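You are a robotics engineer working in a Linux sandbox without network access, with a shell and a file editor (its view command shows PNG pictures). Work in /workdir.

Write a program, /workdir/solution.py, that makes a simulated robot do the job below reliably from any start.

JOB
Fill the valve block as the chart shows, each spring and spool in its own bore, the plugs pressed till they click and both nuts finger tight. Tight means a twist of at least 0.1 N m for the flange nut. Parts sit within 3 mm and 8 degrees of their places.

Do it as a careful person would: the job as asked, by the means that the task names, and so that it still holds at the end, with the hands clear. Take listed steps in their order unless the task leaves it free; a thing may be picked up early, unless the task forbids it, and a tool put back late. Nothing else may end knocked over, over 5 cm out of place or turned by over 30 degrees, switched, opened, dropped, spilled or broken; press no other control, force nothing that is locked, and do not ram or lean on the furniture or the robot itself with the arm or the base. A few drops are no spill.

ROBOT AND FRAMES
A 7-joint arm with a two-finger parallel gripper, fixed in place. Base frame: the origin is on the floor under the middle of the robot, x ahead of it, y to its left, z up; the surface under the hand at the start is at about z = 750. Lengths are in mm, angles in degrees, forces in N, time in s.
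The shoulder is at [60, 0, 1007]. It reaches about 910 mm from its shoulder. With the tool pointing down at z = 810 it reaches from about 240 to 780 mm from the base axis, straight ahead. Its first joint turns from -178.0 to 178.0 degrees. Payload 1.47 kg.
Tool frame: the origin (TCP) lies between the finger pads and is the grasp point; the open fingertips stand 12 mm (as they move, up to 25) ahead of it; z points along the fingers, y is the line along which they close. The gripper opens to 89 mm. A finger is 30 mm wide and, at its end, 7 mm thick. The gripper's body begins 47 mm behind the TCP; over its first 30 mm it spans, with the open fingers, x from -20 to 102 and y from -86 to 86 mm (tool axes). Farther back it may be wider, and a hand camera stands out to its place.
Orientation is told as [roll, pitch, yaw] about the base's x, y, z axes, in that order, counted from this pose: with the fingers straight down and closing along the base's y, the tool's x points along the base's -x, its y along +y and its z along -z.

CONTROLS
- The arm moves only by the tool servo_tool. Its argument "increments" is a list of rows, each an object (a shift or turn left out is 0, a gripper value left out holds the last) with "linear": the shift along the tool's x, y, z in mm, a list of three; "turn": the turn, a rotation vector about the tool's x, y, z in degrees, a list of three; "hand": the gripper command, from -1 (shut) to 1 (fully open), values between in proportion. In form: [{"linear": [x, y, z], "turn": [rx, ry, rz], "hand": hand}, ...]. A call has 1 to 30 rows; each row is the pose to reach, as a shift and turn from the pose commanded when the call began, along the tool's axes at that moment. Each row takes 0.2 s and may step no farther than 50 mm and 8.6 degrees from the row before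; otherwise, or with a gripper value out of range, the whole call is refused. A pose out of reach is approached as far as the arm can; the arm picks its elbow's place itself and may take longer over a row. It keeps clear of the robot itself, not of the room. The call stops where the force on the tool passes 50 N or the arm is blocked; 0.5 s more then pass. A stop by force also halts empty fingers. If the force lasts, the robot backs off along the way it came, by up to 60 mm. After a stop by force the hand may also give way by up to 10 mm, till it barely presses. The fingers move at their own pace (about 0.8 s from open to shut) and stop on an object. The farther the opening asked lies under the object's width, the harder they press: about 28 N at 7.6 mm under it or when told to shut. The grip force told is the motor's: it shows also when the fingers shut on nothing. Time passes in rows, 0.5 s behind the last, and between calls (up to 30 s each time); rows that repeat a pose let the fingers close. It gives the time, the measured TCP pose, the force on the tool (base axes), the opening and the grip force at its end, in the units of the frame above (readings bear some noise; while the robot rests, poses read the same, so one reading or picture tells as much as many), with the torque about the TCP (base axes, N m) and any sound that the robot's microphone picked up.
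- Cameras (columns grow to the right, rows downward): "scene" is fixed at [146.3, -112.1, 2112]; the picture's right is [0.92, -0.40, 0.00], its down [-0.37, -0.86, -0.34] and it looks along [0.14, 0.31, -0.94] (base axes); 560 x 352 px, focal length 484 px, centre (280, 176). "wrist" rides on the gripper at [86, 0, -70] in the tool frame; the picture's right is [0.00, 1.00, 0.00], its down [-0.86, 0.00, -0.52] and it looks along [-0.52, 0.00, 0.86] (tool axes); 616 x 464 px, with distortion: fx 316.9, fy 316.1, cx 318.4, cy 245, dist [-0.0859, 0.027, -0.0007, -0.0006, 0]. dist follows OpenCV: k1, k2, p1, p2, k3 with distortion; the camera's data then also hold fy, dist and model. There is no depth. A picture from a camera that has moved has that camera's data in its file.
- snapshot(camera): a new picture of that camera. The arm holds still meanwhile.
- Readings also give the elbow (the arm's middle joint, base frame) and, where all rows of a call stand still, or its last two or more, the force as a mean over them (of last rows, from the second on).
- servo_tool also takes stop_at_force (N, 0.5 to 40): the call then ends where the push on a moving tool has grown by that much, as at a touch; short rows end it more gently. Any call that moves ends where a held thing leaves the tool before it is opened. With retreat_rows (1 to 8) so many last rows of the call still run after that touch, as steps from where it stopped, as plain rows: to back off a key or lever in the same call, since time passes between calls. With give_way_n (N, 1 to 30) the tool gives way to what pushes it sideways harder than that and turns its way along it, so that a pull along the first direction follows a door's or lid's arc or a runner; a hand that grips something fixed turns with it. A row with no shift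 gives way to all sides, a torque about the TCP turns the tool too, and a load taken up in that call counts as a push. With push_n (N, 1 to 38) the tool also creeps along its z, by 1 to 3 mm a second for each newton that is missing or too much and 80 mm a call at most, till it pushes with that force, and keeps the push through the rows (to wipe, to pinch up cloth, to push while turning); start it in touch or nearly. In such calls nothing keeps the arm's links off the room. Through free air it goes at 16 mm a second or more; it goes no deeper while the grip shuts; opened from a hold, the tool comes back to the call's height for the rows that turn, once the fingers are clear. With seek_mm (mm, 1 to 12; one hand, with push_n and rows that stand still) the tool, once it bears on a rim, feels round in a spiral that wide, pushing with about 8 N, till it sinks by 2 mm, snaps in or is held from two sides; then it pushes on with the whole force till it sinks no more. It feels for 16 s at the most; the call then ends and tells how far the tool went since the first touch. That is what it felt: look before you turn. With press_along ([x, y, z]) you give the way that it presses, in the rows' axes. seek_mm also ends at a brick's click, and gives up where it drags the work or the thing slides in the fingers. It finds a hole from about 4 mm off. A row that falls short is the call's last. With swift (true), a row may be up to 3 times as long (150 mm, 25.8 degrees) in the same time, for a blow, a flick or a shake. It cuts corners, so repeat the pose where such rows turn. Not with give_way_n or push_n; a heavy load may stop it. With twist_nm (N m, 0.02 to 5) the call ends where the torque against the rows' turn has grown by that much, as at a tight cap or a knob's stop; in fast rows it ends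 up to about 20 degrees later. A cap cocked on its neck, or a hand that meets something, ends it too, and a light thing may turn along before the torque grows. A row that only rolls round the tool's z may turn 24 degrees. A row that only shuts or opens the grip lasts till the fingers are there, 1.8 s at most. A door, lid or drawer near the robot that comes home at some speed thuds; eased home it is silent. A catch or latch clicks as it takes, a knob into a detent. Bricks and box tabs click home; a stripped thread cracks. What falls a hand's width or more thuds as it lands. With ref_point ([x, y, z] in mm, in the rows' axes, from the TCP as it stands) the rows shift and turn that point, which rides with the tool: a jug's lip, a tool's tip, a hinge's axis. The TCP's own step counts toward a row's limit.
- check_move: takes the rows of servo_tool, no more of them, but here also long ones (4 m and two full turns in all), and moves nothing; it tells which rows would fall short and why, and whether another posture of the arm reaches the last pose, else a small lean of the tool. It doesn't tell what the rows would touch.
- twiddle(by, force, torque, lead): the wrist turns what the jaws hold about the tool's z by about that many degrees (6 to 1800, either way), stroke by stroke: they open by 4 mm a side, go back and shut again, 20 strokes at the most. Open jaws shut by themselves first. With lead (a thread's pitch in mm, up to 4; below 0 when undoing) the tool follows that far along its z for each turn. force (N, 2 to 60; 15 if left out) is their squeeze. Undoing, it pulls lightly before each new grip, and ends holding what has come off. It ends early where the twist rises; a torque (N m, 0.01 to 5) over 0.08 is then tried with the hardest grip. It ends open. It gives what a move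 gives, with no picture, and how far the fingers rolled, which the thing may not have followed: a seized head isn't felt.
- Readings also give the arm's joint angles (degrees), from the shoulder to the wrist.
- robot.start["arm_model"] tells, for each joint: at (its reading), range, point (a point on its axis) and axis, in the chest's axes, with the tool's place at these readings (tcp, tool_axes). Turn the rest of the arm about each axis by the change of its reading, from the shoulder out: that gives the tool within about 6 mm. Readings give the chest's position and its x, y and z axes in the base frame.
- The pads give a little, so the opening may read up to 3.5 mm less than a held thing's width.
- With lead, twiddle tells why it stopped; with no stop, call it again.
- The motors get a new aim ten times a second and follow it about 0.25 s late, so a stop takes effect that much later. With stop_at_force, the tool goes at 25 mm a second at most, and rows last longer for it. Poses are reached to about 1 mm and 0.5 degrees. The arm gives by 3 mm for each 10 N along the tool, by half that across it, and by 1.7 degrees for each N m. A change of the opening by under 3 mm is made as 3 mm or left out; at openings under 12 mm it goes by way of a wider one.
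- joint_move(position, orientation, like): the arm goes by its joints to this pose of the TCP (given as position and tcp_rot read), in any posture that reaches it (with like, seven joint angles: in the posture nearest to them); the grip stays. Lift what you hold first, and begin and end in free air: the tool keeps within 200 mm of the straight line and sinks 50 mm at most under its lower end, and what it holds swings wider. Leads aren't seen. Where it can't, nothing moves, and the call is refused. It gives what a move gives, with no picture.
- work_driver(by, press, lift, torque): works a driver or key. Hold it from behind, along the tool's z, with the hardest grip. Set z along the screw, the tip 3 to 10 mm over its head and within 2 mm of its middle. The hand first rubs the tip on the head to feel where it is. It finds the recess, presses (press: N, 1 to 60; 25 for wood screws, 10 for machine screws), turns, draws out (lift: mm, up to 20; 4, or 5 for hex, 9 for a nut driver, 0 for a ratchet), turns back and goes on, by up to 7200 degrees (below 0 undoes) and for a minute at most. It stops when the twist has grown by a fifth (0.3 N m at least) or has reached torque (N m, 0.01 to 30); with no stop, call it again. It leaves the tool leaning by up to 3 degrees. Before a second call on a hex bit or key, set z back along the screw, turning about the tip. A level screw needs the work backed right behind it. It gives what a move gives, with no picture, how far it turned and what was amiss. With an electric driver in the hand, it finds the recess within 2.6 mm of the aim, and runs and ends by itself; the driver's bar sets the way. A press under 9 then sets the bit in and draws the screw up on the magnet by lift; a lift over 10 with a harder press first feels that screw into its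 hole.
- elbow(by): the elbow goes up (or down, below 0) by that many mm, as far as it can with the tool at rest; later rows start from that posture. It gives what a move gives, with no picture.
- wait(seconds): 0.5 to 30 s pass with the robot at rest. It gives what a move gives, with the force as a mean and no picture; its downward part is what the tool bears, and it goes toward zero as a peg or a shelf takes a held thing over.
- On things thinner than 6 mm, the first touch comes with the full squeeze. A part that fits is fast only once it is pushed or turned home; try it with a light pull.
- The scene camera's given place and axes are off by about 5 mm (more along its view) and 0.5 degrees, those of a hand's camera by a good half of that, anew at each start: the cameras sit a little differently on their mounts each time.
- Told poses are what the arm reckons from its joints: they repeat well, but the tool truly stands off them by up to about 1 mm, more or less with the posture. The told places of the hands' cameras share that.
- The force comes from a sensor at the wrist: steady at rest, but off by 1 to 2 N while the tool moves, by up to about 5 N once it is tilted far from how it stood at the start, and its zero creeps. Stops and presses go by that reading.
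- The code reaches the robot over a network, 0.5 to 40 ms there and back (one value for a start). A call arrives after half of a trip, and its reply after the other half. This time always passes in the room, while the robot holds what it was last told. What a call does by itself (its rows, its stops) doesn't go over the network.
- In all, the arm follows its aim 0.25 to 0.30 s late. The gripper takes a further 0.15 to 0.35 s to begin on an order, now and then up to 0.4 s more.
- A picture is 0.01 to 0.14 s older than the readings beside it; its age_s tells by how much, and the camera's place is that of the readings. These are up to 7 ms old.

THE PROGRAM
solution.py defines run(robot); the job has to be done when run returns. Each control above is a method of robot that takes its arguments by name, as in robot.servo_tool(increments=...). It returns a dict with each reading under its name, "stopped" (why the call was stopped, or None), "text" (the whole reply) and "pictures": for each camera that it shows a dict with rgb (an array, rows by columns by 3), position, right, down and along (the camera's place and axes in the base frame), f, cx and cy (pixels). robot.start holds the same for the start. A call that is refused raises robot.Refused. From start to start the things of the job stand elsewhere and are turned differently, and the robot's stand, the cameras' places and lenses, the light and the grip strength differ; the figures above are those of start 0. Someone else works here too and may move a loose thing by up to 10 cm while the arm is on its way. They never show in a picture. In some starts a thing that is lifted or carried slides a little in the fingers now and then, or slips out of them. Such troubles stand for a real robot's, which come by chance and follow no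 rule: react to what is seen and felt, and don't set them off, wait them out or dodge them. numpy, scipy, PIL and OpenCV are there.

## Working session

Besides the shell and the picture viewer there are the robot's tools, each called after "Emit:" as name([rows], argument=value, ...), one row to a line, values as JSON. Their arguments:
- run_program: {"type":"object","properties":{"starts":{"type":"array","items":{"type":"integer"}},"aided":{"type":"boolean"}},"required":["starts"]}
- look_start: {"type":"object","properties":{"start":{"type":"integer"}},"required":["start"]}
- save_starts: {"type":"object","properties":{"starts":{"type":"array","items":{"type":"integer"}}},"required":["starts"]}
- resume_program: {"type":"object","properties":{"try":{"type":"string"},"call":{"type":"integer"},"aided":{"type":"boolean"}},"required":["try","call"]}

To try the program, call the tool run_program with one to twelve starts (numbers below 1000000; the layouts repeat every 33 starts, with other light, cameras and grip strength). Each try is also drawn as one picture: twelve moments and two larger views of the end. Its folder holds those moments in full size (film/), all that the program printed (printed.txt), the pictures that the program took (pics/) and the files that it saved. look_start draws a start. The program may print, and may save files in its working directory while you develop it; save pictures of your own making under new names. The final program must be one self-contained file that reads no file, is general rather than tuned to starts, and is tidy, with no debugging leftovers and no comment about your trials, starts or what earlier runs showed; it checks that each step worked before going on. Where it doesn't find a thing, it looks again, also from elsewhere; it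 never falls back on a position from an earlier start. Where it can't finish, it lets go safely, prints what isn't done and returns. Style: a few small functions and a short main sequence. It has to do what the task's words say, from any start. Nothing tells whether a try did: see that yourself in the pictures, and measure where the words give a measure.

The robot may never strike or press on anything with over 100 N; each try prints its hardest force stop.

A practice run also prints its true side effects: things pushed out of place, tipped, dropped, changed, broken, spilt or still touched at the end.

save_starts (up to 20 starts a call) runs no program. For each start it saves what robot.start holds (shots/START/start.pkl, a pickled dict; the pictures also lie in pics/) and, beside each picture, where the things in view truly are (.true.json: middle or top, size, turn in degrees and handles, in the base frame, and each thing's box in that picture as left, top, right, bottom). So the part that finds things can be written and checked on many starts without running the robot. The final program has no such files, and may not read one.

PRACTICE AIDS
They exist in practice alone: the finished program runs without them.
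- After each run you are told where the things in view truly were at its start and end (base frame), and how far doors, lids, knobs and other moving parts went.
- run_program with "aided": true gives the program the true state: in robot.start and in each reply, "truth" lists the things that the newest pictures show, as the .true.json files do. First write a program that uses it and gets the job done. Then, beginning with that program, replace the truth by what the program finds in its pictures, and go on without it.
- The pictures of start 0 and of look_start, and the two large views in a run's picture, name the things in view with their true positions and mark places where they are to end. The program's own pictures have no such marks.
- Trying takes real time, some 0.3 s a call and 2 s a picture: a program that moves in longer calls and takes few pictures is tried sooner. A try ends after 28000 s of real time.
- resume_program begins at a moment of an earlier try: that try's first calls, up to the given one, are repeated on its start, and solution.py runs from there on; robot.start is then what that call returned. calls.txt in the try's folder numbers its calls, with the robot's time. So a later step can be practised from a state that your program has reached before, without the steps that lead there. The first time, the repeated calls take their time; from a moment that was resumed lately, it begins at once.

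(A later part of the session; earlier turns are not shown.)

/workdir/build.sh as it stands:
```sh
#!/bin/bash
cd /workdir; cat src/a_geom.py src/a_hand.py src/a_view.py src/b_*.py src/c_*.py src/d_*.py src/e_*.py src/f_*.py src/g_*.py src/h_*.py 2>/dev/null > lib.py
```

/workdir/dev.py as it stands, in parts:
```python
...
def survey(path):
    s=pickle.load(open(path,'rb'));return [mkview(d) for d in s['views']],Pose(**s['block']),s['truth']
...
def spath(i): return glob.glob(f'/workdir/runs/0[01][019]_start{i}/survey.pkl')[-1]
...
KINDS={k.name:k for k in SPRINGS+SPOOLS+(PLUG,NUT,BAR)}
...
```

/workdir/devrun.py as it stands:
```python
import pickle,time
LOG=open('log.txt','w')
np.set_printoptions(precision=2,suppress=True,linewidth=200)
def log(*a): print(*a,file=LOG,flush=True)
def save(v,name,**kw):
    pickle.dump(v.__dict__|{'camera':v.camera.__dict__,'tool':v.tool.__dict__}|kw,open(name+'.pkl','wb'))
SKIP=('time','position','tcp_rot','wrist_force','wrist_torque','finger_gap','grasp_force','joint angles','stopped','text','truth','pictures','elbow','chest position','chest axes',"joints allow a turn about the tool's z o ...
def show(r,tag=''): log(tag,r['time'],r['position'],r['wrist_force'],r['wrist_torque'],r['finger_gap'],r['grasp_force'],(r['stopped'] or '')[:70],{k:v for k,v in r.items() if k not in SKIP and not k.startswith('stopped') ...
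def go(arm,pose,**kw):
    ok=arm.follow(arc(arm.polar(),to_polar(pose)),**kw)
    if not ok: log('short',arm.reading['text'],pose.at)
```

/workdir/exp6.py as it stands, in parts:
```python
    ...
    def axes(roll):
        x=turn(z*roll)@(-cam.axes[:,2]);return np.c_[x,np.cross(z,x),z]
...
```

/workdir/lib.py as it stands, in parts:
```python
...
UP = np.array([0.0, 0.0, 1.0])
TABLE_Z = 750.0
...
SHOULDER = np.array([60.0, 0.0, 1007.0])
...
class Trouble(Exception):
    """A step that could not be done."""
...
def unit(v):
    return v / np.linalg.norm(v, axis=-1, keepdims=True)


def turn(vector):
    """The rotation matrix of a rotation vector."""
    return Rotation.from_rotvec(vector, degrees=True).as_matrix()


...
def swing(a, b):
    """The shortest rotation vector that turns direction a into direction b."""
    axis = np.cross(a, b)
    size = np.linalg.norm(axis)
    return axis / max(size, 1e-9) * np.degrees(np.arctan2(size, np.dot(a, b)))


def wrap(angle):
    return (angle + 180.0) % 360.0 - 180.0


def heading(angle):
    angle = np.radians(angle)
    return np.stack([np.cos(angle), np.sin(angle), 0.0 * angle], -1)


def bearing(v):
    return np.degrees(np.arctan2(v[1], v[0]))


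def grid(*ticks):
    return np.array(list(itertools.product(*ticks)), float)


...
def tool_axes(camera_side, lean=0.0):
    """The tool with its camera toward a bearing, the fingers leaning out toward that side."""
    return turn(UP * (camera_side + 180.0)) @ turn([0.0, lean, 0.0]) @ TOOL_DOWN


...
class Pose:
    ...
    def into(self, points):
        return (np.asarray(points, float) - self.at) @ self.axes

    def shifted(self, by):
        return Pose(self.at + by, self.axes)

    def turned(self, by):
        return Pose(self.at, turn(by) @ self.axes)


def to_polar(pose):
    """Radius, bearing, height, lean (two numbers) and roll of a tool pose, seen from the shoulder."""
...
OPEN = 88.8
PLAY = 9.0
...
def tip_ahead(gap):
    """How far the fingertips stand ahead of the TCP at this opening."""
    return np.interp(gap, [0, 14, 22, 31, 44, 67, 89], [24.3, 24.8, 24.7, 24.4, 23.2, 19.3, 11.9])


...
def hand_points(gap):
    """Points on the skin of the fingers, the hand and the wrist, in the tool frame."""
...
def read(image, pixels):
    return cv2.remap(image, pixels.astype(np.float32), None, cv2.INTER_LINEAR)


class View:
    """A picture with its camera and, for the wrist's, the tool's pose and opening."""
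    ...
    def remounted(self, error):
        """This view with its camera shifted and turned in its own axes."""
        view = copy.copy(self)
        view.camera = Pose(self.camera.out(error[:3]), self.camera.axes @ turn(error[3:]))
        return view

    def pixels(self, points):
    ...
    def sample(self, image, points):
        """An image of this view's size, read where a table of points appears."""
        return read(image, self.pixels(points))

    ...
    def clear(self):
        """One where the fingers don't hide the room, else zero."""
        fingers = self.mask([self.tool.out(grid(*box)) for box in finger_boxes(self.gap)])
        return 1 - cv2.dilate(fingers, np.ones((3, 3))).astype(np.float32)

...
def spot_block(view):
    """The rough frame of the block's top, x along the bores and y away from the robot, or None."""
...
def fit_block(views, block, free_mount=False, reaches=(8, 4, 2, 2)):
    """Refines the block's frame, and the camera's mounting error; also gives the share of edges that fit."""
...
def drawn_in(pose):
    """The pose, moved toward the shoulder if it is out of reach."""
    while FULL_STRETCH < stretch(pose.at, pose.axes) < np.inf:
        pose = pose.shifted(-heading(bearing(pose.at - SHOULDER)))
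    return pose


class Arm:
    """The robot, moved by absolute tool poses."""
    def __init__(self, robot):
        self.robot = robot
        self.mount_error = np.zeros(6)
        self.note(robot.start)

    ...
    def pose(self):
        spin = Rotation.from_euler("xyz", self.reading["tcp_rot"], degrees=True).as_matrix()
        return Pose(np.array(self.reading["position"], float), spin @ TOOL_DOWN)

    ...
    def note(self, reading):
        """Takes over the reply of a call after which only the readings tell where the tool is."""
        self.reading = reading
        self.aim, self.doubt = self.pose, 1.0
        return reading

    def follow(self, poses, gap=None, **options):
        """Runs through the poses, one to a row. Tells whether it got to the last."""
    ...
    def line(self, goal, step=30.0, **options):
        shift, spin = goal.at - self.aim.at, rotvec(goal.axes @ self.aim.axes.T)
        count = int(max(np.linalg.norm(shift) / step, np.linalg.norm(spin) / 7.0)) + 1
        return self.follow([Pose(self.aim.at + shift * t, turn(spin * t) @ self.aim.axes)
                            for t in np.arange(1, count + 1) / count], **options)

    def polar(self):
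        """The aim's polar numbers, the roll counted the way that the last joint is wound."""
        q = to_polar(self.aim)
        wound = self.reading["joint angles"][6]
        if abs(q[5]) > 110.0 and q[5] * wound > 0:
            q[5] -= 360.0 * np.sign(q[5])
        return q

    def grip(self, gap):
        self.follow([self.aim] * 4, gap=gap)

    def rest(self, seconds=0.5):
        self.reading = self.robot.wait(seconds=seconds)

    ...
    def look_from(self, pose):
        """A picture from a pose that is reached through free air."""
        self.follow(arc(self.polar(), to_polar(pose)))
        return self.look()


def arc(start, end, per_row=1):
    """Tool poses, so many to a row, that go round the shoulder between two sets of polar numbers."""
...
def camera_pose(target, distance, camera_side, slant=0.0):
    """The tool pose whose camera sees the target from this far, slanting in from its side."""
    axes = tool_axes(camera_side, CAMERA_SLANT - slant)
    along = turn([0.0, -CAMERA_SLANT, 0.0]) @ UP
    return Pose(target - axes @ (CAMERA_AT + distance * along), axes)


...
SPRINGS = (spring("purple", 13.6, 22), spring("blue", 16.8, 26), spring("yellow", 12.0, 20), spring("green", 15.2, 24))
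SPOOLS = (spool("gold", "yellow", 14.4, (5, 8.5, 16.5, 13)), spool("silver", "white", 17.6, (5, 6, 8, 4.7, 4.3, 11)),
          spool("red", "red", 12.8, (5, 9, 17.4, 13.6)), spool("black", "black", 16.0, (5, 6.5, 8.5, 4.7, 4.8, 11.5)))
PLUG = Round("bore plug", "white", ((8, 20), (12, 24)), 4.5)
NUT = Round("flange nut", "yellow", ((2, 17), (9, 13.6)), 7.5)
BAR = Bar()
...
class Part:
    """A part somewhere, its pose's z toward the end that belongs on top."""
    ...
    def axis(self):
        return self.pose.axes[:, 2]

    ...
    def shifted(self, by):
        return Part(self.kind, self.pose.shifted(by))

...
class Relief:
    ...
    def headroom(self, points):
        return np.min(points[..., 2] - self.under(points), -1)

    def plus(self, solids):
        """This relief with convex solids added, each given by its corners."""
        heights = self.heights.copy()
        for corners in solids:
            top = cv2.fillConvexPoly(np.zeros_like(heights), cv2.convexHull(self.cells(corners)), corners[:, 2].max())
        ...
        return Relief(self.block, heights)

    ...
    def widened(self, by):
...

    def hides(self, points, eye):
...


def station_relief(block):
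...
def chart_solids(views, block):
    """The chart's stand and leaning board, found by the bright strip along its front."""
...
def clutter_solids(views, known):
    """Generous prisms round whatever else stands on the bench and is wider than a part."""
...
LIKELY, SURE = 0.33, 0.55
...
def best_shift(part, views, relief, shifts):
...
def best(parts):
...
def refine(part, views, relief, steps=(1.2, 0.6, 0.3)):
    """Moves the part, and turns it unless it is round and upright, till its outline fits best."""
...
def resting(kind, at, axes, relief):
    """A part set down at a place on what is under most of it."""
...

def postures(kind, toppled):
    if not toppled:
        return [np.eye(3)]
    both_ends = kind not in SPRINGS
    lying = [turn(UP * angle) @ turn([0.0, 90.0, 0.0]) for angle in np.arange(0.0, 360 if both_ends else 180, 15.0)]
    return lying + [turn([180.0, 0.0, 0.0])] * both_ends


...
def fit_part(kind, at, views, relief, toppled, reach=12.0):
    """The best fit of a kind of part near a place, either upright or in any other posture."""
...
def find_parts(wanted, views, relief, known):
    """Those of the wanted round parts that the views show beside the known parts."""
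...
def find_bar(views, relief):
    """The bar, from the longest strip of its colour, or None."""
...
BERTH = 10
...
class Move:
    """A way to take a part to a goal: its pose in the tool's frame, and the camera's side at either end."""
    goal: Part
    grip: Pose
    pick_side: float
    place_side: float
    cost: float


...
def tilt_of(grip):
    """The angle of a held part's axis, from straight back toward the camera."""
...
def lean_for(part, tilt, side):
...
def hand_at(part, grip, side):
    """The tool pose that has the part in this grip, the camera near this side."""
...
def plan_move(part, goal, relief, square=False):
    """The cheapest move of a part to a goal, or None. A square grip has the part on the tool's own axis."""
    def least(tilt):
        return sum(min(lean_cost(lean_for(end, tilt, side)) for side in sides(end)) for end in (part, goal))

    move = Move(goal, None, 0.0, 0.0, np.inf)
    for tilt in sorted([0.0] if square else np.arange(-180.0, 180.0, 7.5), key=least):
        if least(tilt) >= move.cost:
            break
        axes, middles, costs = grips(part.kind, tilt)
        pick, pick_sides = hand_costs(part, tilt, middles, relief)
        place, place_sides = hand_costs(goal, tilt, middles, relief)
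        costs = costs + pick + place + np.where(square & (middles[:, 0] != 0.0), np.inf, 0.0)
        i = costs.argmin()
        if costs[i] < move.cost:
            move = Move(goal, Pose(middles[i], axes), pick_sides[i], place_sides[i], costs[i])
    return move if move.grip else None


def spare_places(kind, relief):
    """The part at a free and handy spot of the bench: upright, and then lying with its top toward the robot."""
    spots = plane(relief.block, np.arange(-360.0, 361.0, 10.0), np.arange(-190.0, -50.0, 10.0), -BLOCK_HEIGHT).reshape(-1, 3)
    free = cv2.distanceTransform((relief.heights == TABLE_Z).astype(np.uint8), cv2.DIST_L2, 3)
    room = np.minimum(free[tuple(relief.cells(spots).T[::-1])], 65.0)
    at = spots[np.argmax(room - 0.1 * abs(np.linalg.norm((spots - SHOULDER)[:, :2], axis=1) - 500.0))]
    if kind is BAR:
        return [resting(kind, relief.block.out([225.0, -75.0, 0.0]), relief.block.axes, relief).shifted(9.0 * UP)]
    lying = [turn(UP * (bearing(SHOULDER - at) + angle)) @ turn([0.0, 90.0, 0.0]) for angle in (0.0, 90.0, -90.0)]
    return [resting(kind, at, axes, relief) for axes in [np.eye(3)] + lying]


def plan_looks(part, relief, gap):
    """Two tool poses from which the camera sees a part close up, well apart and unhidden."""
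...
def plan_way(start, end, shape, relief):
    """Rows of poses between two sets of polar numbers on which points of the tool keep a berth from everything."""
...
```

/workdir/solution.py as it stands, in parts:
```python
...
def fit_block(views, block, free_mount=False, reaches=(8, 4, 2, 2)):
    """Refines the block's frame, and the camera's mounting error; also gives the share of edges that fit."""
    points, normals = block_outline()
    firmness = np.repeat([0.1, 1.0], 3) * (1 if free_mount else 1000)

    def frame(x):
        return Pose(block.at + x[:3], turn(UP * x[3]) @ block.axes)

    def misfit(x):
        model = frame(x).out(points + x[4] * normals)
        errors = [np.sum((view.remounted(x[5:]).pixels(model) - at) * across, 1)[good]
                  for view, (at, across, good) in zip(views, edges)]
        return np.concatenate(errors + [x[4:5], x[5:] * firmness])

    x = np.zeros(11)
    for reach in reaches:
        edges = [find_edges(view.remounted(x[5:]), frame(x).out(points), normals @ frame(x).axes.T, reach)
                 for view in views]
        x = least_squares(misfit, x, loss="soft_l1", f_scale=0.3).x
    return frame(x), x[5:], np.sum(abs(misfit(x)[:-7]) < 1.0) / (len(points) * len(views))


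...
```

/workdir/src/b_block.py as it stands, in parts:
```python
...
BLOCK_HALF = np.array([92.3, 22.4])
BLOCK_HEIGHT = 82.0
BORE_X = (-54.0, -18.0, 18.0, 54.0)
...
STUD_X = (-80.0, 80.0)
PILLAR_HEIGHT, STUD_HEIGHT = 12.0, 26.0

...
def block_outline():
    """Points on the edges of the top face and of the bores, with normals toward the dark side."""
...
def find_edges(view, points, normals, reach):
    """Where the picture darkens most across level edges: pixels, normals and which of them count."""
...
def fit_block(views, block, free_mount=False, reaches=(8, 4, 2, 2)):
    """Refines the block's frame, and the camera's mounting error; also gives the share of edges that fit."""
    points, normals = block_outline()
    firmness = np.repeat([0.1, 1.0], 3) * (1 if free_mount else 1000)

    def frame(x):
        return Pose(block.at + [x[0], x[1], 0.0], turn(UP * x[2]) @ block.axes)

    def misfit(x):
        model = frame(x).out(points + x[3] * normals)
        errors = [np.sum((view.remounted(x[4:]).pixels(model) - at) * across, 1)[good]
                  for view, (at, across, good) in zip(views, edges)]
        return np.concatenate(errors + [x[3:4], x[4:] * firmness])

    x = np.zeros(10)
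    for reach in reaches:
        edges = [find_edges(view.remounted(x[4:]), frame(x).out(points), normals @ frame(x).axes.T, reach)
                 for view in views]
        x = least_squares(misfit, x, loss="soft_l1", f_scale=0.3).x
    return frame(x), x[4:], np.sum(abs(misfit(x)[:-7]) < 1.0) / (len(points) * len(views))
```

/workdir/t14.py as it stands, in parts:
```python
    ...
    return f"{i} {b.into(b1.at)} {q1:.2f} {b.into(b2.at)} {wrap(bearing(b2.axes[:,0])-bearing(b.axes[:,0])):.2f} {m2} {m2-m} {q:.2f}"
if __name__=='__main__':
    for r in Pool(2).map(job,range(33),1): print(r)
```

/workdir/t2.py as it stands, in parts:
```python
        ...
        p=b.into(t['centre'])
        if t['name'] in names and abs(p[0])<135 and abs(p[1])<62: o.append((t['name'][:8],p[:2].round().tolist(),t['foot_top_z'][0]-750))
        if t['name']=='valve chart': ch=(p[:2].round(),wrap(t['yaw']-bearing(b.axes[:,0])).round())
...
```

```bash
cd /workdir && cat > t15.py <<'EOF'
from dev import *
from multiprocessing import Pool
cv2.setNumThreads(1)
def job(i):
    s=pickle.load(open(spath(i),'rb'));v,b,T=survey(spath(i));m=s['m']
    inv=np.r_[-turn(m[3:]).T@m[:3],-m[3:]]
    views=[x.remounted(inv) for x in v]
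    views=[x for k,x in enumerate(views) if k<4 or k in (4,7,8,11)]
    points,normals=block_outline()
    out=[]
    for freef in (0,1):
        def frame(x): return Pose(b.at+x[:3],turn(UP*x[3])@b.axes)
        def cam(view,x):
            w=view.remounted(x[5:11]);w.lens=w.lens.copy();w.lens[0,0]*=1+x[11]/100;w.lens[1,1]*=1+x[11]/100;w.dist=w.dist+[x[12]/100,0,0,0,0];return w
        def model(x): return frame(x).out((points+x[4]*normals)*(1+x[13]/100))
        def misfit(x):
            e=[np.sum((cam(view,x).pixels(model(x))-at)*ac,1)[g] for view,(at,ac,g) in zip(views,edges)]
            return np.concatenate(e+[x[4:5],x[5:11]*np.repeat([.1,1],3),x[11:]*(0.1 if freef else 1000)])
        x=np.r_[np.zeros(5),m,0,0,0]
        for reach in (3,2):
            edges=[find_edges(cam(view,x),frame(x).out(points),normals@frame(x).axes.T,reach) for view in views]
            r=least_squares(misfit,x,loss='soft_l1',f_scale=.3);x=r.x
        out+=[frame(x).at[2],r.cost]
    return np.r_[out,x[4:]]
if __name__=='__main__':
    R=np.array(Pool(2).map(job,range(33),1));print(R[:12]);print(R.mean(0),R.std(0),sep='\n')
EOF
export OMP_NUM_THREADS=1 OPENBLAS_NUM_THREADS=1; time python t15.py
```

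```text
[[831.17  80.33 831.15  80.03   0.04   1.25   1.18  -0.93  -0.15  -0.09   0.17   0.42   0.04  -0.11]
 [831.69  69.52 831.62  63.41   0.07   1.41   1.62  -5.64  -0.03   0.03   0.03   0.83  -0.05  -0.22]
 [830.84  79.42 830.71  77.28   0.09  -4.26   0.93   2.46   0.13   0.05   0.42   0.81   0.03  -0.12]
 [831.93  81.37 831.92  80.98   0.09  -0.08  -0.62   3.19  -0.27   0.21  -0.05   0.38  -0.04  -0.19]
 [832.62  77.52 832.59  77.89   0.21   1.43  -0.18   0.83   0.21   0.23   0.14   0.06  -0.03  -0.06]
 [831.11  77.56 831.02  75.96   0.3    0.5   -2.01  -0.45  -0.27   0.2   -0.03   0.61   0.    -0.06]
 [831.57  70.01 831.5   68.51   0.19   2.74   1.5    2.29  -0.04  -0.24   0.28   0.24   0.05  -0.1 ]
 [831.55  79.69 831.52  76.38   0.19  -0.76   4.17  -1.3    0.02   0.07   0.04   0.45   0.16  -0.15]
 [831.    79.31 830.85  73.97   0.05  -3.05   2.41  -3.04  -0.02  -0.16  -0.03   1.01   0.13  -0.14]
 [831.44  85.88 831.4   81.77   0.16  -0.87   0.74  -2.32  -0.29  -0.03  -0.09   0.67   0.04  -0.21]
 [830.02  96.69 829.86  95.59   0.19  -0.18   3.19   0.24   0.25  -0.3    0.06   0.86   0.01  -0.05]
 [832.43  82.73 832.31  82.64   0.19   2.02   0.75   0.41   0.1   -0.11   0.05   0.8   -0.1   -0.02]]
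[831.73  79.3  831.65  77.05   0.14  -0.04   0.21  -1.    -0.05  -0.02   0.07   0.63  -0.01  -0.09]
[0.78 6.78 0.8  7.38 0.08 1.89 1.92 3.57 0.21 0.22 0.16 0.3  0.1  0.07]
real	0m13.561s
user	0m25.119s
sys	0m0.502s
```

```bash
cd /workdir && cat > exp7.py <<'EOF'
def run(robot):
    arm=Arm(robot)
    block=spot_block(View(robot.start['pictures']['scene']))
    back=bearing(block.axes[:,1])
    v=[arm.look_from(camera_pose(block.at,270,back))]
    block,_,qual=fit_block(v,spot_block(v[0]))
    for s,u in ((-90,-30),(-90,70),(90,0)):
        v.append(arm.look_from(Pose(block.out([u,0,125]),tool_axes(back+s))))
    block,m,qual=fit_block(v,block,True,(12,8,4,2,2));log(block.at,bearing(block.axes[:,0]),m,qual)
    back=bearing(block.axes[:,1])
    def touch(u,w,z0,side,gap,lean=0):
        ax=tool_axes(back+side,lean)
        go(arm,Pose(block.out([u,w,90]),ax),gap=gap)
        arm.line(Pose(block.out([u,w,z0+32]),ax));arm.rest()
        f0=arm.force
        arm.line(Pose(block.out([u,w,z0+18]),ax),step=0.5,stop_at_force=3);z1=arm.pose.at[2];f1=arm.force
        arm.rest();log(u,w,gap,arm.gap,'tip z',z1-tip_ahead(gap),arm.pose.at[2]-tip_ahead(gap),f0,f1,arm.force)
        arm.note(robot.servo_tool(increments=[{}]*8,push_n=6));log('   push',arm.pose.at[2]-tip_ahead(gap),arm.force)
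        arm.line(Pose(block.out([u,w,90]),ax))
    touch(0,0,0,0,0)
    touch(36,16,0,90,0)
    touch(-18,0,0,90,24)
    touch(80,0,26,0,0)
    touch(-80,0,12,90,14)
    touch(0,-150,-82,0,0)
    touch(0,-150,-82,0,24)
EOF
cat lib.py devrun.py exp7.py > solution.py
```

```text
(no output)
```

Emit:
run_program(starts=[0,27], aided=true)

```text
start 0: the program ran to its end; ended at 113 s after 61 calls; force stops 0; side effects: none; picture: runs/013_start0/film.png
truly, at the start (base frame, mm): purple spring middle [476.0, 225.0, 761.0], turned -93.0 degrees; gold spool middle [366.0, 174.0, 771.0], turned 30.0 degrees; blue spring middle [224.0, 239.0, 763.0], turned -150.0 degrees; silver spool middle [520.0, 359.0, 769.0], turned -3.0 degrees; yellow spring middle [302.0, 179.0, 760.0], turned -73.0 degrees; red spool middle [105.0, 511.0, 772.0], turned -154.0 degrees; green spring middle [213.0, 585.0, 762.0], turned 117.0 degrees; black spool middle [235.0, 622.0, 770.0], turned -132.0 degrees; retaining bar middle [566.0, 120.0, 764.0], turned -45.0 degrees; bore plug middle [418.0, 145.0, 760.0], turned 114.0 degrees; bore plug middle [372.0, 261.0, 760.0], turned -113.0 degrees; bore plug middle [545.0, 222.0, 760.0], turned 75.0 degrees; bore plug middle [308.0, 273.0, 760.0], turned -157.0 degrees; flange nut middle [481.0, 103.0, 755.0], turned 161.0 degrees; flange nut middle [552.0, -56.0, 755.0], turned -79.0 degrees
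truly, at the end (base frame, mm): purple spring middle [476.0, 225.0, 761.0], turned -93.0 degrees; gold spool middle [366.0, 174.0, 771.0], turned 30.0 degrees; blue spring middle [224.0, 239.0, 763.0], turned -150.0 degrees; silver spool middle [520.0, 359.0, 769.0], turned -3.0 degrees; yellow spring middle [302.0, 179.0, 760.0], turned -73.0 degrees; red spool middle [105.0, 511.0, 772.0], turned -154.0 degrees; green spring middle [213.0, 585.0, 762.0], turned 117.0 degrees; black spool middle [235.0, 622.0, 770.0], turned -132.0 degrees; retaining bar middle [566.0, 120.0, 764.0], turned -45.0 degrees; bore plug middle [418.0, 145.0, 760.0], turned 114.0 degrees; bore plug middle [372.0, 261.0, 760.0], turned -113.0 degrees; bore plug middle [545.0, 222.0, 760.0], turned 75.0 degrees; bore plug middle [308.0, 273.0, 760.0], turned -157.0 degrees; flange nut middle [481.0, 103.0, 755.0], turned 161.0 degrees; valve chart middle [575.0, 515.0, 908.0], turned -51.0 degrees

start 27: the program ran to its end; ended at 107 s after 61 calls; force stops 1, the hardest at 50 N; side effects: none; picture: runs/013_start27/film.png
truly, at the start (base frame, mm): purple spring middle [466.0, 32.0, 761.0], turned -52.0 degrees; gold spool middle [664.0, 42.0, 757.0], turned 103.0 degrees; blue spring middle [456.0, 126.0, 763.0], turned -103.0 degrees; silver spool middle [394.0, 42.0, 769.0], turned 53.0 degrees; yellow spring middle [580.0, 370.0, 760.0], turned -24.0 degrees; red spool middle [403.0, 234.0, 772.0], turned -70.0 degrees; green spring middle [676.0, 311.0, 762.0], turned 31.0 degrees; black spool middle [433.0, 297.0, 770.0], turned 80.0 degrees; retaining bar middle [535.0, -165.0, 764.0], turned -90.0 degrees; bore plug middle [654.0, -306.0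, 760.0], turned 30.0 degrees; bore plug middle [692.0, -72.0, 760.0], turned 107.0 degrees; bore plug middle [522.0, -298.0, 760.0], turned -41.0 degrees; bore plug middle [474.0, 74.0, 760.0], turned 157.0 degrees; flange nut middle [646.0, 262.0, 755.0], turned 13.0 degrees; flange nut middle [621.0, -188.0, 755.0], turned 36.0 degrees
truly, at the end (base frame, mm): purple spring middle [466.0, 31.0, 761.0], turned -52.0 degrees; gold spool middle [664.0, 42.0, 757.0], turned 103.0 degrees; blue spring middle [456.0, 126.0, 763.0], turned -103.0 degrees; silver spool middle [394.0, 42.0, 769.0], turned 53.0 degrees; yellow spring middle [580.0, 370.0, 760.0], turned -24.0 degrees; red spool middle [403.0, 234.0, 772.0], turned -70.0 degrees; green spring middle [676.0, 311.0, 762.0], turned 31.0 degrees; black spool middle [433.0, 297.0, 770.0], turned 80.0 degrees; retaining bar middle [535.0, -165.0, 764.0], turned -90.0 degrees; bore plug middle [654.0, -306.0, 760.0], turned 30.0 degrees; bore plug middle [692.0, -72.0, 760.0], turned 107.0 degrees; bore plug middle [522.0, -298.0, 760.0], turned -41.0 degrees; bore plug middle [480.0, 66.0, 760.0], turned 159.0 degrees; flange nut middle [646.0, 262.0, 755.0], turned 13.0 degrees; flange nut middle [621.0, -188.0, 755.0], turned 36.0 degrees; valve chart middle [843.0, 71.0, 908.0], turned -96.0 degrees
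```

```bash
cd /workdir && cat runs/013_*/log.txt
```

```text
[459.47 331.12 832.  ] -44.96449186886666 [-0.25  1.78 -0.98 -0.09  0.3   0.25] 0.9053030303030303
0 0 0 0.0 tip z 833.7 833.7 [ 0.06 -0.13 -0.08] [ 0.1 -0.3  0.7] [-0.11 -0.18  0.34]
   push 833.7 [-1.36 -0.73  5.79]
36 16 0 0.0 tip z 833.6 833.7 [-0.02 -0.22  0.05] [-0.2 -0.6  0.8] [-0.17 -0.36  0.4 ]
   push 833.6 [-2.27 -2.09  5.8 ]
-18 0 24 24.1 tip z 834.2666666666667 834.2666666666667 [ 0.13 -0.24 -0.03] [-0.1 -0.4  0.6] [-0.03 -0.4   0.35]
   push 834.1666666666666 [-1.82 -1.88  5.73]
80 0 0 0.0 tip z 858.8000000000001 858.8000000000001 [ 0.04 -0.3  -0.05] [-0.2 -0.7  0.6] [-0.06 -0.33  0.18]
   push 858.8000000000001 [-1.63 -0.7   5.73]
-80 0 14 14.0 tip z 846.3000000000001 846.3000000000001 [ 0.03 -0.21 -0.06] [-0.3 -0.4  0.6] [-0.05 -0.37  0.13]
   push 846.2 [-1.6  -2.43  5.78]
0 -150 0 0.0 tip z 749.7 749.7 [-0.01 -0.23 -0.17] [ 0.2 -0.2  0.8] [ 0.29 -0.2   0.66]
   push 749.6 [-1.71 -1.47  6.  ]
0 -150 24 24.1 tip z 750.1666666666666 750.2666666666667 [-0.03 -0.44 -0.01] [-0.2 -0.2  0. ] [-0.09 -0.33  0.  ]
   push 750.1666666666666 [-1.75 -2.02  6.3 ]
[610.42  60.03 832.  ] -89.93077184523983 [-2.18 -0.82  6.47 -0.44  0.38  0.1 ] 0.8775252525252525
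0 0 0 0.0 tip z 835.1 835.1 [-0.02  0.03  0.05] [-0.5 -0.3  0.8] [-0.3   0.    0.52]
   push 835.0 [-3.19 -0.23  5.87]
36 16 0 0.0 tip z 835.2 835.2 [-0.19 -0.01  0.08] [-0.4  0.2  0.8] [-0.16  0.15  0.51]
   push 835.1 [-2.96 -0.09  5.65]
-18 0 24 23.9 tip z 835.5666666666667 835.5666666666667 [ 0.    0.11 -0.07] [-0.3  0.   0.7] [-0.21 -0.01  0.49]
   push 835.4666666666667 [-1.13 -0.76  5.64]
80 0 0 0.0 tip z 860.3000000000001 860.3000000000001 [ 0.07  0.15 -0.13] [-0.4  0.   0.7] [-0.15  0.    0.24]
   push 860.3000000000001 [-2.47  0.25  5.64]
-80 0 14 14.0 tip z 847.2 847.2 [-0.01  0.23  0.06] [-0.1  0.6  0.9] [-0.06  0.33  0.39]
   push 847.2 [-2.66 -0.43  5.59]
0 -150 0 0.0 tip z 770.8000000000001 770.8000000000001 [ 0.11 -0.4   1.62] [ 0.2 -0.1  0.8] [-0.08  0.16  0.39]
   push 770.8000000000001 [-2.11 -0.35  6.01]
0 -150 24 25.2 tip z 766.8666666666667 765.7666666666667 [-0.22  6.41 18.35] [-1.9  0.   6.9] [-0.54 -0.5   3.38]
   push 764.5666666666667 [-0.69  1.2   5.01]
```

```bash
cd /workdir
cat > t16.py <<'EOF'
from dev import *
from multiprocessing import Pool
cv2.setNumThreads(1)
def job(i):
    v,b,T=survey(spath(i));R=station_relief(b);out=[]
    for t in T:
        k=KINDS.get(t['name'])
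        if k is None or k is BAR or t['tilt'] or t['foot_top_z'][0]!=750 or 'black' in k.name: continue
        p=Part(k,Pose(np.r_[t['centre'][:2],750+k.length/2],np.eye(3)))
        for n,w in enumerate(v):
            u=w.pixels(p.pose.at)
            if not (30<u[0]<586 and 30<u[1]<434) or w.sample(w.clear,p.points[None]).min()<1 or R.hides(p.points,w.camera.at).any(): continue
            q=p
            for st in (0.8,0.2): q=best_shift(q,[w],R,grid(*[st*np.arange(-5,6)]*2,[0]))
            if q.score<.6: continue
            d=p.pose.at-w.camera.at;h=unit(d[:2])
            out.append([i,n,np.hypot(*d[:2])/-d[2],(q.pose.at-p.pose.at)[:2]@h,list(KINDS).index(k.name),b.at[2],u[0],u[1]])
    return out
if __name__=='__main__':
    R=np.array(sum(Pool(2).map(job,range(33),1),[]));np.save('viz/bias.npy',R)
    for name,sel in (('calib',(R[:,1]>0)&(R[:,1]<4)),('top',R[:,1]==0),('survey',R[:,1]>3)):
        for lo,hi in ((0,.2),(.2,.4),(.4,.6),(.6,.8),(.8,1.2)):
            s=sel&(R[:,2]>lo)&(R[:,2]<hi)
            if s.any(): print(name,lo,hi,s.sum(),R[s,3].mean().round(2),R[s,3].std().round(2),(R[s,3].mean()/R[s,2].mean()).round(2))
    for k,n in enumerate(KINDS):
        s=R[:,4]==k
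        if s.any(): print(n,s.sum(),(R[s,3].mean()/R[s,2].mean()).round(2))
EOF
export OMP_NUM_THREADS=1 OPENBLAS_NUM_THREADS=1; time python t16.py
```

```text
calib 0 0.2 11 -0.1 0.68 -0.99
calib 0.2 0.4 90 -0.6 0.71 -1.87
calib 0.4 0.6 122 -0.79 0.84 -1.57
calib 0.6 0.8 183 -1.26 1.03 -1.8
calib 0.8 1.2 146 -1.65 1.3 -1.7
top 0 0.2 7 -0.09 0.59 -0.5
top 0.2 0.4 81 -0.3 0.89 -1.0
top 0.4 0.6 98 -0.69 0.84 -1.42
top 0.6 0.8 55 -1.08 0.92 -1.6
top 0.8 1.2 18 -1.91 0.92 -2.15
survey 0 0.2 120 -0.19 0.74 -1.41
survey 0.2 0.4 287 -0.34 0.81 -1.12
survey 0.4 0.6 327 -0.65 0.89 -1.29
survey 0.6 0.8 294 -0.98 1.08 -1.41
survey 0.8 1.2 218 -1.4 1.31 -1.55
purple spring 137 -0.77
blue spring 161 -0.63
yellow spring 156 -0.86
green spring 139 -1.01
gold spool 157 -1.69
silver spool 160 -1.37
red spool 166 -1.67
bore plug 670 -1.73
flange nut 367 -2.31
real	0m19.585s
user	0m35.669s
sys	0m1.954s
```

```bash
cd /workdir && python - <<'EOF'
def sub(f,a,b):
    s=open(f).read();assert a in s,(f,a);open(f,'w').write(s.replace(a,b))
sub('src/a_view.py','''        """This view with its camera shifted and turned in its own axes."""''','''        """This view with its camera shifted and turned in its own axes, and then raised."""''')
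sub('src/a_view.py','''Pose(self.camera.out(error[:3]), self.camera.axes @ turn(error[3:]))''','''Pose(self.camera.out(error[:3]) + error[6] * UP, self.camera.axes @ turn(error[3:6]))''')
sub('src/b_block.py','BLOCK_HEIGHT = 82.0','BLOCK_HEIGHT = 84.0')
sub('src/b_block.py','12.0, 26.0','12.0, 25.0')
sub('src/b_block.py','np.repeat([0.1, 1.0], 3) *','np.array([0.1, 0.1, 0.1, 1.0, 1.0, 1.0, 0.1]) *')
sub('src/b_block.py','np.zeros(10)','np.zeros(11)')
sub('src/b_block.py','[:-7]','[:-8]')
sub('src/c_arm.py','self.mount_error = np.zeros(6)','self.mount_error, self.height_error = np.zeros(7), 0.0')
sub('src/c_arm.py','''np.array(self.reading["position"], float), spin''','''self.reading["position"] - self.height_error * UP, spin''')
EOF
cat > src/h_cell.py <<'EOF'


# ---------------------------------------------------------------- the work place

# The spots of the bench, in the block's frame, over which the camera takes stock.
STATIONS = np.array([(110, -140), (330, -140), (310, 60), (110, 60), (-90, 60), (-300, 60), (-310, -140), (-110, -140)])


def wide_views(arm):
    """Pictures in which to look for the block: the scene camera's, then the hand's from high up."""
    yield View(arm.robot.start["pictures"]["scene"])
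    for angle in (30.0, -20.0, 80.0, -70.0):
        yield arm.look_from(camera_pose(SHOULDER * [1, 1, 0] + 500.0 * heading(angle) + TABLE_Z * UP, 480.0, angle))


def find_block(arm):
    """The block's frame. The same pictures tell how the wrist camera sits on its mount."""
    radius, angle = arm.polar()[:2]
    arm.follow(arc(arm.polar(), np.array([min(radius, 420.0), angle, 1100.0, 0.0, 0.0, 0.0])))
    for rough in filter(None, map(spot_block, wide_views(arm))):
        views = [arm.look_from(camera_pose(rough.at, 270.0, bearing(rough.axes[:, 1])))]
        block = spot_block(views[0])
        if block:
            block = fit_block(views, block)[0]
            for side, x in ((0.0, -30.0), (0.0, 70.0), (180.0, 0.0)):
                views.append(arm.look_from(Pose(block.out([x, 0.0, 123.0]), tool_axes(bearing(block.axes[:, 0]) + side))))
            block, error, share = fit_block(views, block, True, (12, 8, 4, 2, 2))
            if share > 0.6:
                arm.mount_error = error
                return block
    raise Trouble("the valve block was not found")


class Cell:
    """The arm, with what is known of the block, the fixed things round it and the loose parts."""

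    def __init__(self, arm):
        self.arm, self.block = arm, find_block(arm)
        self.fixed = station_relief(self.block)
        self.wanted = [*SPRINGS, *SPOOLS, *[PLUG] * len(BORE_X), BAR, *[NUT] * len(STUD_X)]
        self.loose, self.mistaken, self.held, self.gap = [], [], None, OPEN
        self.surveys, self.mapped = 0, False

    def relief(self, without=None):
        return self.fixed.plus([solid for part in self.loose if part is not without for solid in part.solids])

    def shape(self, gap=None):
        """Points on the hand, at its present opening and at another, and on what it holds."""
        hands = [hand_points(g) for g in {self.gap, gap or self.gap}]
        return np.vstack(hands + ([self.held.points] if self.held else []))

    def above(self, pose, least=0.0, gap=None):
        """The lowest pose over this one at which the hand keeps its berth."""
        relief, shape = self.relief().widened(BERTH), self.shape(gap)
        poses = (drawn_in(pose.shifted(UP * lift)) for lift in itertools.count(least, 4.0))
        return next(pose for pose in poses if relief.headroom(pose.out(shape)) > BERTH)

    def plumb(self, goal, step, **options):
        """Moves straight up or down to a pose; tells how far over it the tool ended."""
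        drop = self.arm.aim.at[2] - goal.at[2]
        heights = np.linspace(drop, 0.0, int(abs(drop) / step) + 2)
        self.arm.follow([drawn_in(goal.shifted(UP * height)) for height in heights], **options)
        return self.arm.pose.at[2] - goal.at[2]

    def lower(self, goal, force=4.0):
        """Feels its way down to a pose, slowly at the end; tells how far over it the tool ended."""
        near = goal.shifted(UP * min(10.0, self.arm.aim.at[2] - goal.at[2]))
        if self.plumb(near, 5.0, stop_at_force=force) > 1.5:
            return self.arm.pose.at[2] - goal.at[2]
        return self.plumb(goal, 1.5, stop_at_force=force)

    def rise(self, least=0.0):
        start = self.arm.aim
        lift = self.above(start, least).at[2] - start.at[2]
        heights = [h for h in (2.0, 5.0, 10.0) if h < lift] + list(np.arange(lift, 10.0, -15.0)[::-1])
        if lift > 0:
            self.arm.follow([drawn_in(start.shifted(UP * height)) for height in heights + [lift]])

    def travel(self, goal, gap=None):
        """Goes to a pose by a free way, setting the opening meanwhile."""
        for _ in range(2):
            self.rise()
            self.check_hold()
            if abs(self.arm.reading["joint angles"][2]) > 30.0:
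                self.arm.note(self.arm.robot.elbow(by=150))
            way = plan_way(self.arm.polar(), to_polar(goal), self.shape(gap), self.relief())
            self.gap = gap or self.gap
            if self.arm.follow(way, gap):
                return self.check_hold()
        raise Trouble("the hand did not get where it was going")

    def check_hold(self):
        if self.held and not -3.0 < self.arm.gap - self.held.kind.width < 2.2:
            name, self.held = self.held.kind.name, None
            raise Trouble(f"the {name} is not in the fingers")

    def look_from(self, pose, gap=None):
        self.travel(pose, gap)
        return self.arm.look()

    def touch_off(self):
        """Measures by how much the arm misjudges its height, by touching the block's top."""
        pose = Pose(self.block.at + UP * tip_ahead(24.0), tool_axes(bearing(self.block.axes[:, 1])))
        self.travel(self.above(pose, gap=24.0), 24.0)
        error = self.lower(pose.shifted(-4.0 * UP), 3.0) - 4.0
        self.arm.height_error = error if abs(error) < 3.0 else 0.0
        self.arm.note(self.arm.reading)

    def survey(self):
        """Looks over the whole bench, from other spots each time, and takes stock of the loose parts."""
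        shift = 40.0 * heading(135.0 * self.surveys)[:2] * (self.surveys > 0)
        spots = self.block.out(np.c_[STATIONS + shift, np.full(len(STATIONS), -BLOCK_HEIGHT)])
        self.surveys += 1
        views = [self.look_from(camera_pose(spot, 330.0, bearing(self.block.axes[:, 1])), OPEN) for spot in spots]
        if not self.mapped:
            self.fixed = self.fixed.plus(chart_solids(views, self.block))
            self.fixed, self.mapped = self.fixed.plus(clutter_solids(views, self.fixed)), True
        bars = list(filter(None, [find_bar(views, self.fixed)])) if BAR in self.wanted else []
        kinds = [kind for kind in self.wanted if kind is not BAR]
        self.loose = bars + find_parts(kinds, views, self.fixed, bars + self.mistaken)
EOF
cat > src/h_handle.py <<'EOF'


# ---------------------------------------------------------------- taking and setting down

def look_closely(cell, part):
    """The part as two close pictures show it, or None if it isn't there."""
    gap = part.kind.width + PLAY
    views = [cell.look_from(pose, gap) for pose in plan_looks(part, cell.relief(), gap)]
    if part.kind is BAR:
        seen = refine(part, views, cell.fixed)
    else:
        rivals = {kind for kind in cell.wanted if kind.colour == part.kind.colour and kind is not BAR}
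        fits = [fit_part(kind, part.pose.at, views, cell.fixed, toppled) for kind in rivals for toppled in (False, True)]
        seen = settled(refine(best(fits), views, cell.fixed, (0.3,)), views, cell.fixed)
    return seen if seen.kind is part.kind and seen.score > LIKELY else None


def locate(cell, kind):
    """A loose part of this kind, freshly seen. The bench is searched anew if none is where it was."""
    for _ in range(4):
        for part in [part for part in cell.loose if part.kind is kind]:
            seen = look_closely(cell, part)
            cell.loose.remove(part)
            if seen:
                cell.loose.append(seen)
                return seen
            cell.mistaken.append(part)
        cell.survey()
    raise Trouble(f"the {kind.name} was not found")


def take(cell, move):
    """Picks a part up as planned, after a last look from just above it."""
    arm, part, gap = cell.arm, move.part, move.part.kind.width + PLAY
    view = cell.look_from(cell.above(hand_at(part, move.grip, move.pick_side), 45.0, gap), gap)
    if cell.fixed.hides(part.points, view.camera.at).mean() < 0.3:
        part = settled(part, [view], cell.fixed)
        if part.score < LIKELY:
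            raise Trouble(f"the {part.kind.name} is no longer where it was")
    if cell.lower(hand_at(part, move.grip, move.pick_side)) > 2.0:
        raise Trouble(f"the fingers met something on their way to the {part.kind.name}")
    arm.grip(0.0)
    cell.loose.remove(move.part)
    cell.held = Part(part.kind, Pose(arm.pose.into(part.pose.at) * [1, 0, 1], move.grip.axes))
    cell.check_hold()
    cell.rise()


def let_go(cell):
    """Opens the fingers a little and lifts them clear."""
    cell.arm.grip(cell.gap)
    cell.held = None
    cell.rise(25.0)


def set_down(cell, move):
    pose = hand_at(move.goal, cell.held.pose, move.place_side)
    cell.travel(cell.above(pose))
    cell.lower(pose.shifted(-1.0 * UP), 2.5)
    cell.loose.append(move.goal)
    let_go(cell)


def fetch(cell, goals):
    """Takes a part in a grip that suits the first possible goal, setting it down elsewhere first if need be."""
    kind = goals[0].kind
    for _ in range(4):
        part = locate(cell, kind)
        relief = cell.relief(without=part)
        move = first_move(part, goals, relief, square=kind is NUT)
        if move:
            take(cell, move)
            return move
        move = first_move(part, spare_places(kind, relief), relief)
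        if not move:
            break
        take(cell, move)
        set_down(cell, move)
    raise Trouble(f"there is no way to take hold of the {kind.name}")
EOF
cat > src/h_job.py <<'EOF'


# ---------------------------------------------------------------- the job

def place(cell, kind, x, height):
    """A part upright on the block's middle line, its lower end this far over the block's top."""
    return Part(kind, Pose(cell.block.out([x, 0.0, height + kind.length / 2]), cell.block.axes))


def bring(cell, goals):
    """Fetches a part and holds it over its goal; gives the tool's pose for that goal."""
    move = fetch(cell, goals)
    pose = hand_at(move.goal, cell.held.pose, move.place_side)
    view = cell.look_from(cell.above(pose))
    return move.goal, pose, view


def drop_in(cell, kind, x):
    goal, pose, view = bring(cell, [place(cell, kind, x, height) for height in (-6.0, -4.0, -2.0, 0.0, 2.0, 4.0)])
    short = cell.lower(pose.shifted(-3.0 * UP), 3.0) - 3.0
    let_go(cell)
    return True


def press_plug(cell, kind, x):
    goal, pose, view = bring(cell, [place(cell, kind, x, -8.0)])
    cell.lower(pose, 3.0)
    arm = cell.arm
    arm.note(arm.robot.servo_tool(increments=[{}] * 10, push_n=30, seek_mm=2, press_along=(-UP @ arm.aim.axes).tolist()))
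    let_go(cell)
    cell.fixed = cell.fixed.plus(goal.solids)
    return True


def lay_bar(cell, kind, x):
    goal, pose, view = bring(cell, [place(cell, kind, x, 21.0)])
    cell.lower(pose.shifted(-11.0 * UP), 2.0)
    let_go(cell)
    cell.fixed = cell.fixed.plus(place(cell, kind, x, PILLAR_HEIGHT).solids)
    return True


def screw_on(cell, kind, x):
    goal, pose, view = bring(cell, [place(cell, kind, x, STUD_HEIGHT)])
    cell.lower(pose.shifted(-4.0 * UP), 3.0)
    for _ in range(4):
        reading = cell.arm.note(cell.arm.robot.twiddle(by=1080, lead=1.25, torque=0.15))
        if reading["stopped"]:
            break
    let_go(cell)
    cell.fixed = cell.fixed.plus(place(cell, kind, x, 17.0).solids)
    return True


def steps():
    for x, spring, spool in zip(BORE_X, SPRINGS, SPOOLS):
        yield from ((drop_in, spring, x), (drop_in, spool, x))
    yield from ((press_plug, PLUG, x) for x in BORE_X)
    yield lay_bar, BAR, 0.0
    yield from ((screw_on, NUT, x) for x in STUD_X)


def run(robot):
    cell = Cell(Arm(robot))
    cell.survey()
    cell.touch_off()
    for step, kind, x in steps():
        for attempt in range(4):
            try:
                if step(cell, kind, x):
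                    break
            except Trouble as trouble:
                print(trouble)
                if cell.held:
                    return
                let_go(cell)
        else:
            return
        cell.wanted.remove(kind)
    cell.rise(100.0)
EOF
python - <<'EOF'
def sub(f,a,b):
    s=open(f).read();assert a in s,(f,a);open(f,'w').write(s.replace(a,b))
sub('src/g_plan.py','''    goal: Part
''','''    part: Part
    goal: Part
''')
sub('src/g_plan.py','Move(goal, None','Move(part, goal, None')
sub('src/g_plan.py','Move(goal, Pose(','Move(part, goal, Pose(')
sub('src/g_plan.py','''def spare_places(''','''def first_move(part, goals, relief, square=False):
    """The move to the first of the goals that has one, or None. A lying spring may go in either way up."""
    parts = [part] + [Part(part.kind, part.pose.turned(UP * 180.0))] * (part.kind in SPRINGS and abs(part.axis[2]) < 0.99)
    for goal in goals:
        moves = list(filter(None, (plan_move(each, goal, relief, square) for each in parts)))
        if moves:
            return min(moves, key=lambda move: move.cost)
    return None


def spare_places(''')
sub('src/f_find.py','''def postures(''','''def settled(part, views, relief):
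    """The part on what bears it, moved to where the pictures show it at that height."""
    gap = relief.headroom(part.points) if part.kind is not BAR else 0.0
    if abs(part.axis[2]) > 0.99 or abs(part.axis[2]) < 0.12:
        rest = resting(part.kind, part.pose.at, turn(swing(part.axis, unit(part.axis * ([0, 0, 1] if abs(part.axis[2]) > 0.9 else [1, 1, 0])))) @ part.pose.axes, relief)
        if abs(rest.pose.at[2] - part.pose.at[2]) < 3.0:
            part = rest
    for step in (0.5, 0.15):
        part = best_shift(part, views, relief, grid(*[step * np.arange(-4, 5)] * 2, [0.0]))
    return part


def postures(''')
sub('src/h_handle.py','cell.loose.remove(move.part)','cell.loose = [other for other in cell.loose if other.pose.at is not move.part.pose.at]')
EOF
cat > devrun.py <<'EOF'


# ================= dev tracing
import pickle,time,functools,traceback
LOG=open('log.txt','w')
np.set_printoptions(precision=2,suppress=True,linewidth=200)
D={'n':0,'depth':0,'truth':[],'cell':None,'calls':0,'t':0}
def log(*a): print(' '*D['depth']+' '.join(map(str,a)),file=LOG,flush=True)
def save(v,name,**kw):
    d={k:x for k,x in v.__dict__.items() if k not in('edges','colours','clear')}
    pickle.dump(d|{'camera':v.camera.__dict__,'tool':v.tool.__dict__}|kw,open(name+'.pkl','wb'))
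SKIP=('time','position','tcp_rot','wrist_force','wrist_torque','finger_gap','grasp_force','joint angles','stopped','text','truth','pictures','elbow','chest position','chest axes',"joints allow a turn about the tool's z of",'stops so far','mean force')
def bf(p): return D['cell'].block.into(p).round(1) if D['cell'] else np.round(p,1)
def terr(p):
    c=[t for t in D['truth'] if t['name']==p.kind.name]
    if not c: return ''
    t=min(c,key=lambda t:np.linalg.norm(t['centre']-p.pose.at))
    return f" err{(p.pose.at-np.r_[t['centre'][:2],np.mean(t['foot_top_z'])]).round(1)}t{t['tilt']}"
def fmt(x):
    if isinstance(x,Part): return f"<{x.kind.name} {bf(x.pose.at)} ax{x.axis[2]:.2f} s{x.score:.2f}{terr(x)}>"
    if isinstance(x,Move):
        t=tilt_of(x.grip);b=bearing(D['cell'].block.axes[:,0])
        return f"<move c{x.cost:.1f} lean {lean_for(x.part,t,x.pick_side):.0f}/{lean_for(x.goal,t,x.place_side):.0f} side {wrap(x.pick_side-b):.0f}/{wrap(x.place_side-b):.0f} grip {x.grip.at[0]:.0f},{x.grip.at[2]-24.7:.0f} goal {bf(x.goal.pose.at)}>"
    if isinstance(x,Pose): return f"P{bf(x.at)}"
    if isinstance(x,(Round,Bar)): return x.name
    if isinstance(x,(list,tuple)): return '['+' '.join(fmt(y) for y in x)+']'
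    if isinstance(x,(Cell,View,Relief,Arm)): return ''
    if isinstance(x,float): return f'{x:.2f}'
    return str(x)
def trace(f,args=True):
    @functools.wraps(f)
    def g(*a,**k):
        if a and isinstance(a[0],Cell) and hasattr(a[0],'block'): D['cell']=a[0]
        if args: log(f"{f.__name__}({' '.join(fmt(x) for x in a)[:150]}) call {D['calls']} t{D['t']:.0f}")
        D['depth']+=1
        try: r=f(*a,**k)
        except Trouble as e: log('TROUBLE',e);raise
        finally: D['depth']-=1
        if r is not None or not args: log(f"{f.__name__} ->",fmt(r))
        return r
    return g
class Spy:
    def __init__(s,r): s.r=r;s.start=r.start;s.Refused=r.Refused
    def __getattr__(s,name):
        def call(**k):
            r=getattr(s.r,name)(**k);D['calls']+=1;D['t']=r.get('time',D['t'])
            if r.get('truth') and name=='snapshot': D['truth']=r['truth']
            extra={a:b for a,b in r.items() if a not in SKIP and not a.startswith('stopped')}
            if name not in('snapshot','wait') and (r['stopped'] or extra or 'out of reach' in r['text'] or name!='servo_tool' or 'push_n' in k):
                log('.',name,{a:b for a,b in k.items() if a not in('increments','press_along')},bf(np.array(r['position'])),r['wrist_force'],r['wrist_torque'],'gap',r['finger_gap'],(r['stopped'] or '')[:110],extra or '',r['joint angles'] if 'reach' in r['text'] or name=='elbow' else '')
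                if 'out of reach' in r['text'] or 'push_n' in k: log('   ',[l for l in r['text'].split('\n') if l.split(':')[0] not in SKIP and l.split(':')[0] not in extra])
            return r
        return call
_look=Arm.look
def look(arm):
    v=_look(arm);c=D['cell'];D['n']+=1
    h=c.held if c else None
    save(v,'v%03d'%D['n'],truth=D['truth'],held=h and (h.kind.name,h.pose.__dict__),block=c and c.block.__dict__)
    s=''
    if h:
        ts=[t for t in D['truth'] if t['name']==h.kind.name]
        if ts:
            q=min((arm.pose.into(np.r_[t['centre'][:2],np.mean(t['foot_top_z'])]) for t in ts),key=np.linalg.norm)
            s=f"held off {(q-h.pose.at).round(1)} tilt {[t['tilt'] for t in ts]} gap {arm.gap}"
    log('look',D['n'],s,'j',np.round(arm.reading['joint angles']).astype(int)[[2,4,5,6]])
    return v
Arm.look=look
_let_go=let_go
def let_go(cell):
    _let_go(cell)
    if D['truth']:
        cell.arm.look()
        log('in block:',[(t['name'][:9],bf(np.array(t['centre']))[:2].tolist(),t['foot_top_z'][0],t['tilt']) for t in D['truth'] if t['name'] in NAMES and t['centre'][2]>765 and abs(bf(np.array(t['centre']))[1])<22 and np.linalg.norm((t['centre']-cell.arm.pose.at)[:2])<40])
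NAMES={k.name for k in SPRINGS+SPOOLS+(PLUG,NUT,BAR)}
for n in TRACE_ARGS.split():
    if n in globals(): globals()[n]=trace(globals()[n])
for n in TRACE_RES.split():
    if n in globals(): globals()[n]=trace(globals()[n],False)
Cell.lower=trace(Cell.lower,False)
_survey=Cell.survey
def survey(c):
    D['cell']=c;log('survey',c.arm.mount_error,c.block.at);D['depth']+=1
    try: _survey(c)
    finally: D['depth']-=1
    for p in c.loose: log('  ',fmt(p))
    pickle.dump((c.block.__dict__,c.fixed.heights.astype(np.float16)),open('map.pkl','wb'))
Cell.survey=survey
_run=run
def run(robot):
    t0=time.time()
    try: _run(Spy(robot))
    except Exception: log(traceback.format_exc());raise
    finally: log('end',D['t'],time.time()-t0)
EOF
cat > mk.sh <<'EOF'
#!/bin/bash
cd /workdir; ./build.sh
(cat lib.py; echo 'TRACE_ARGS="drop_in press_plug lay_bar screw_on set_down take stage"; TRACE_RES="look_closely first_move settled bore_shows held_part"'; cat devrun.py $1) > solution.py
python -m pyflakes lib.py 2>/dev/null; python -c "import ast;ast.parse(open('/workdir/solution.py').read())"
EOF
chmod +x mk.sh; ./mk.sh
```

```text
(no output)
```

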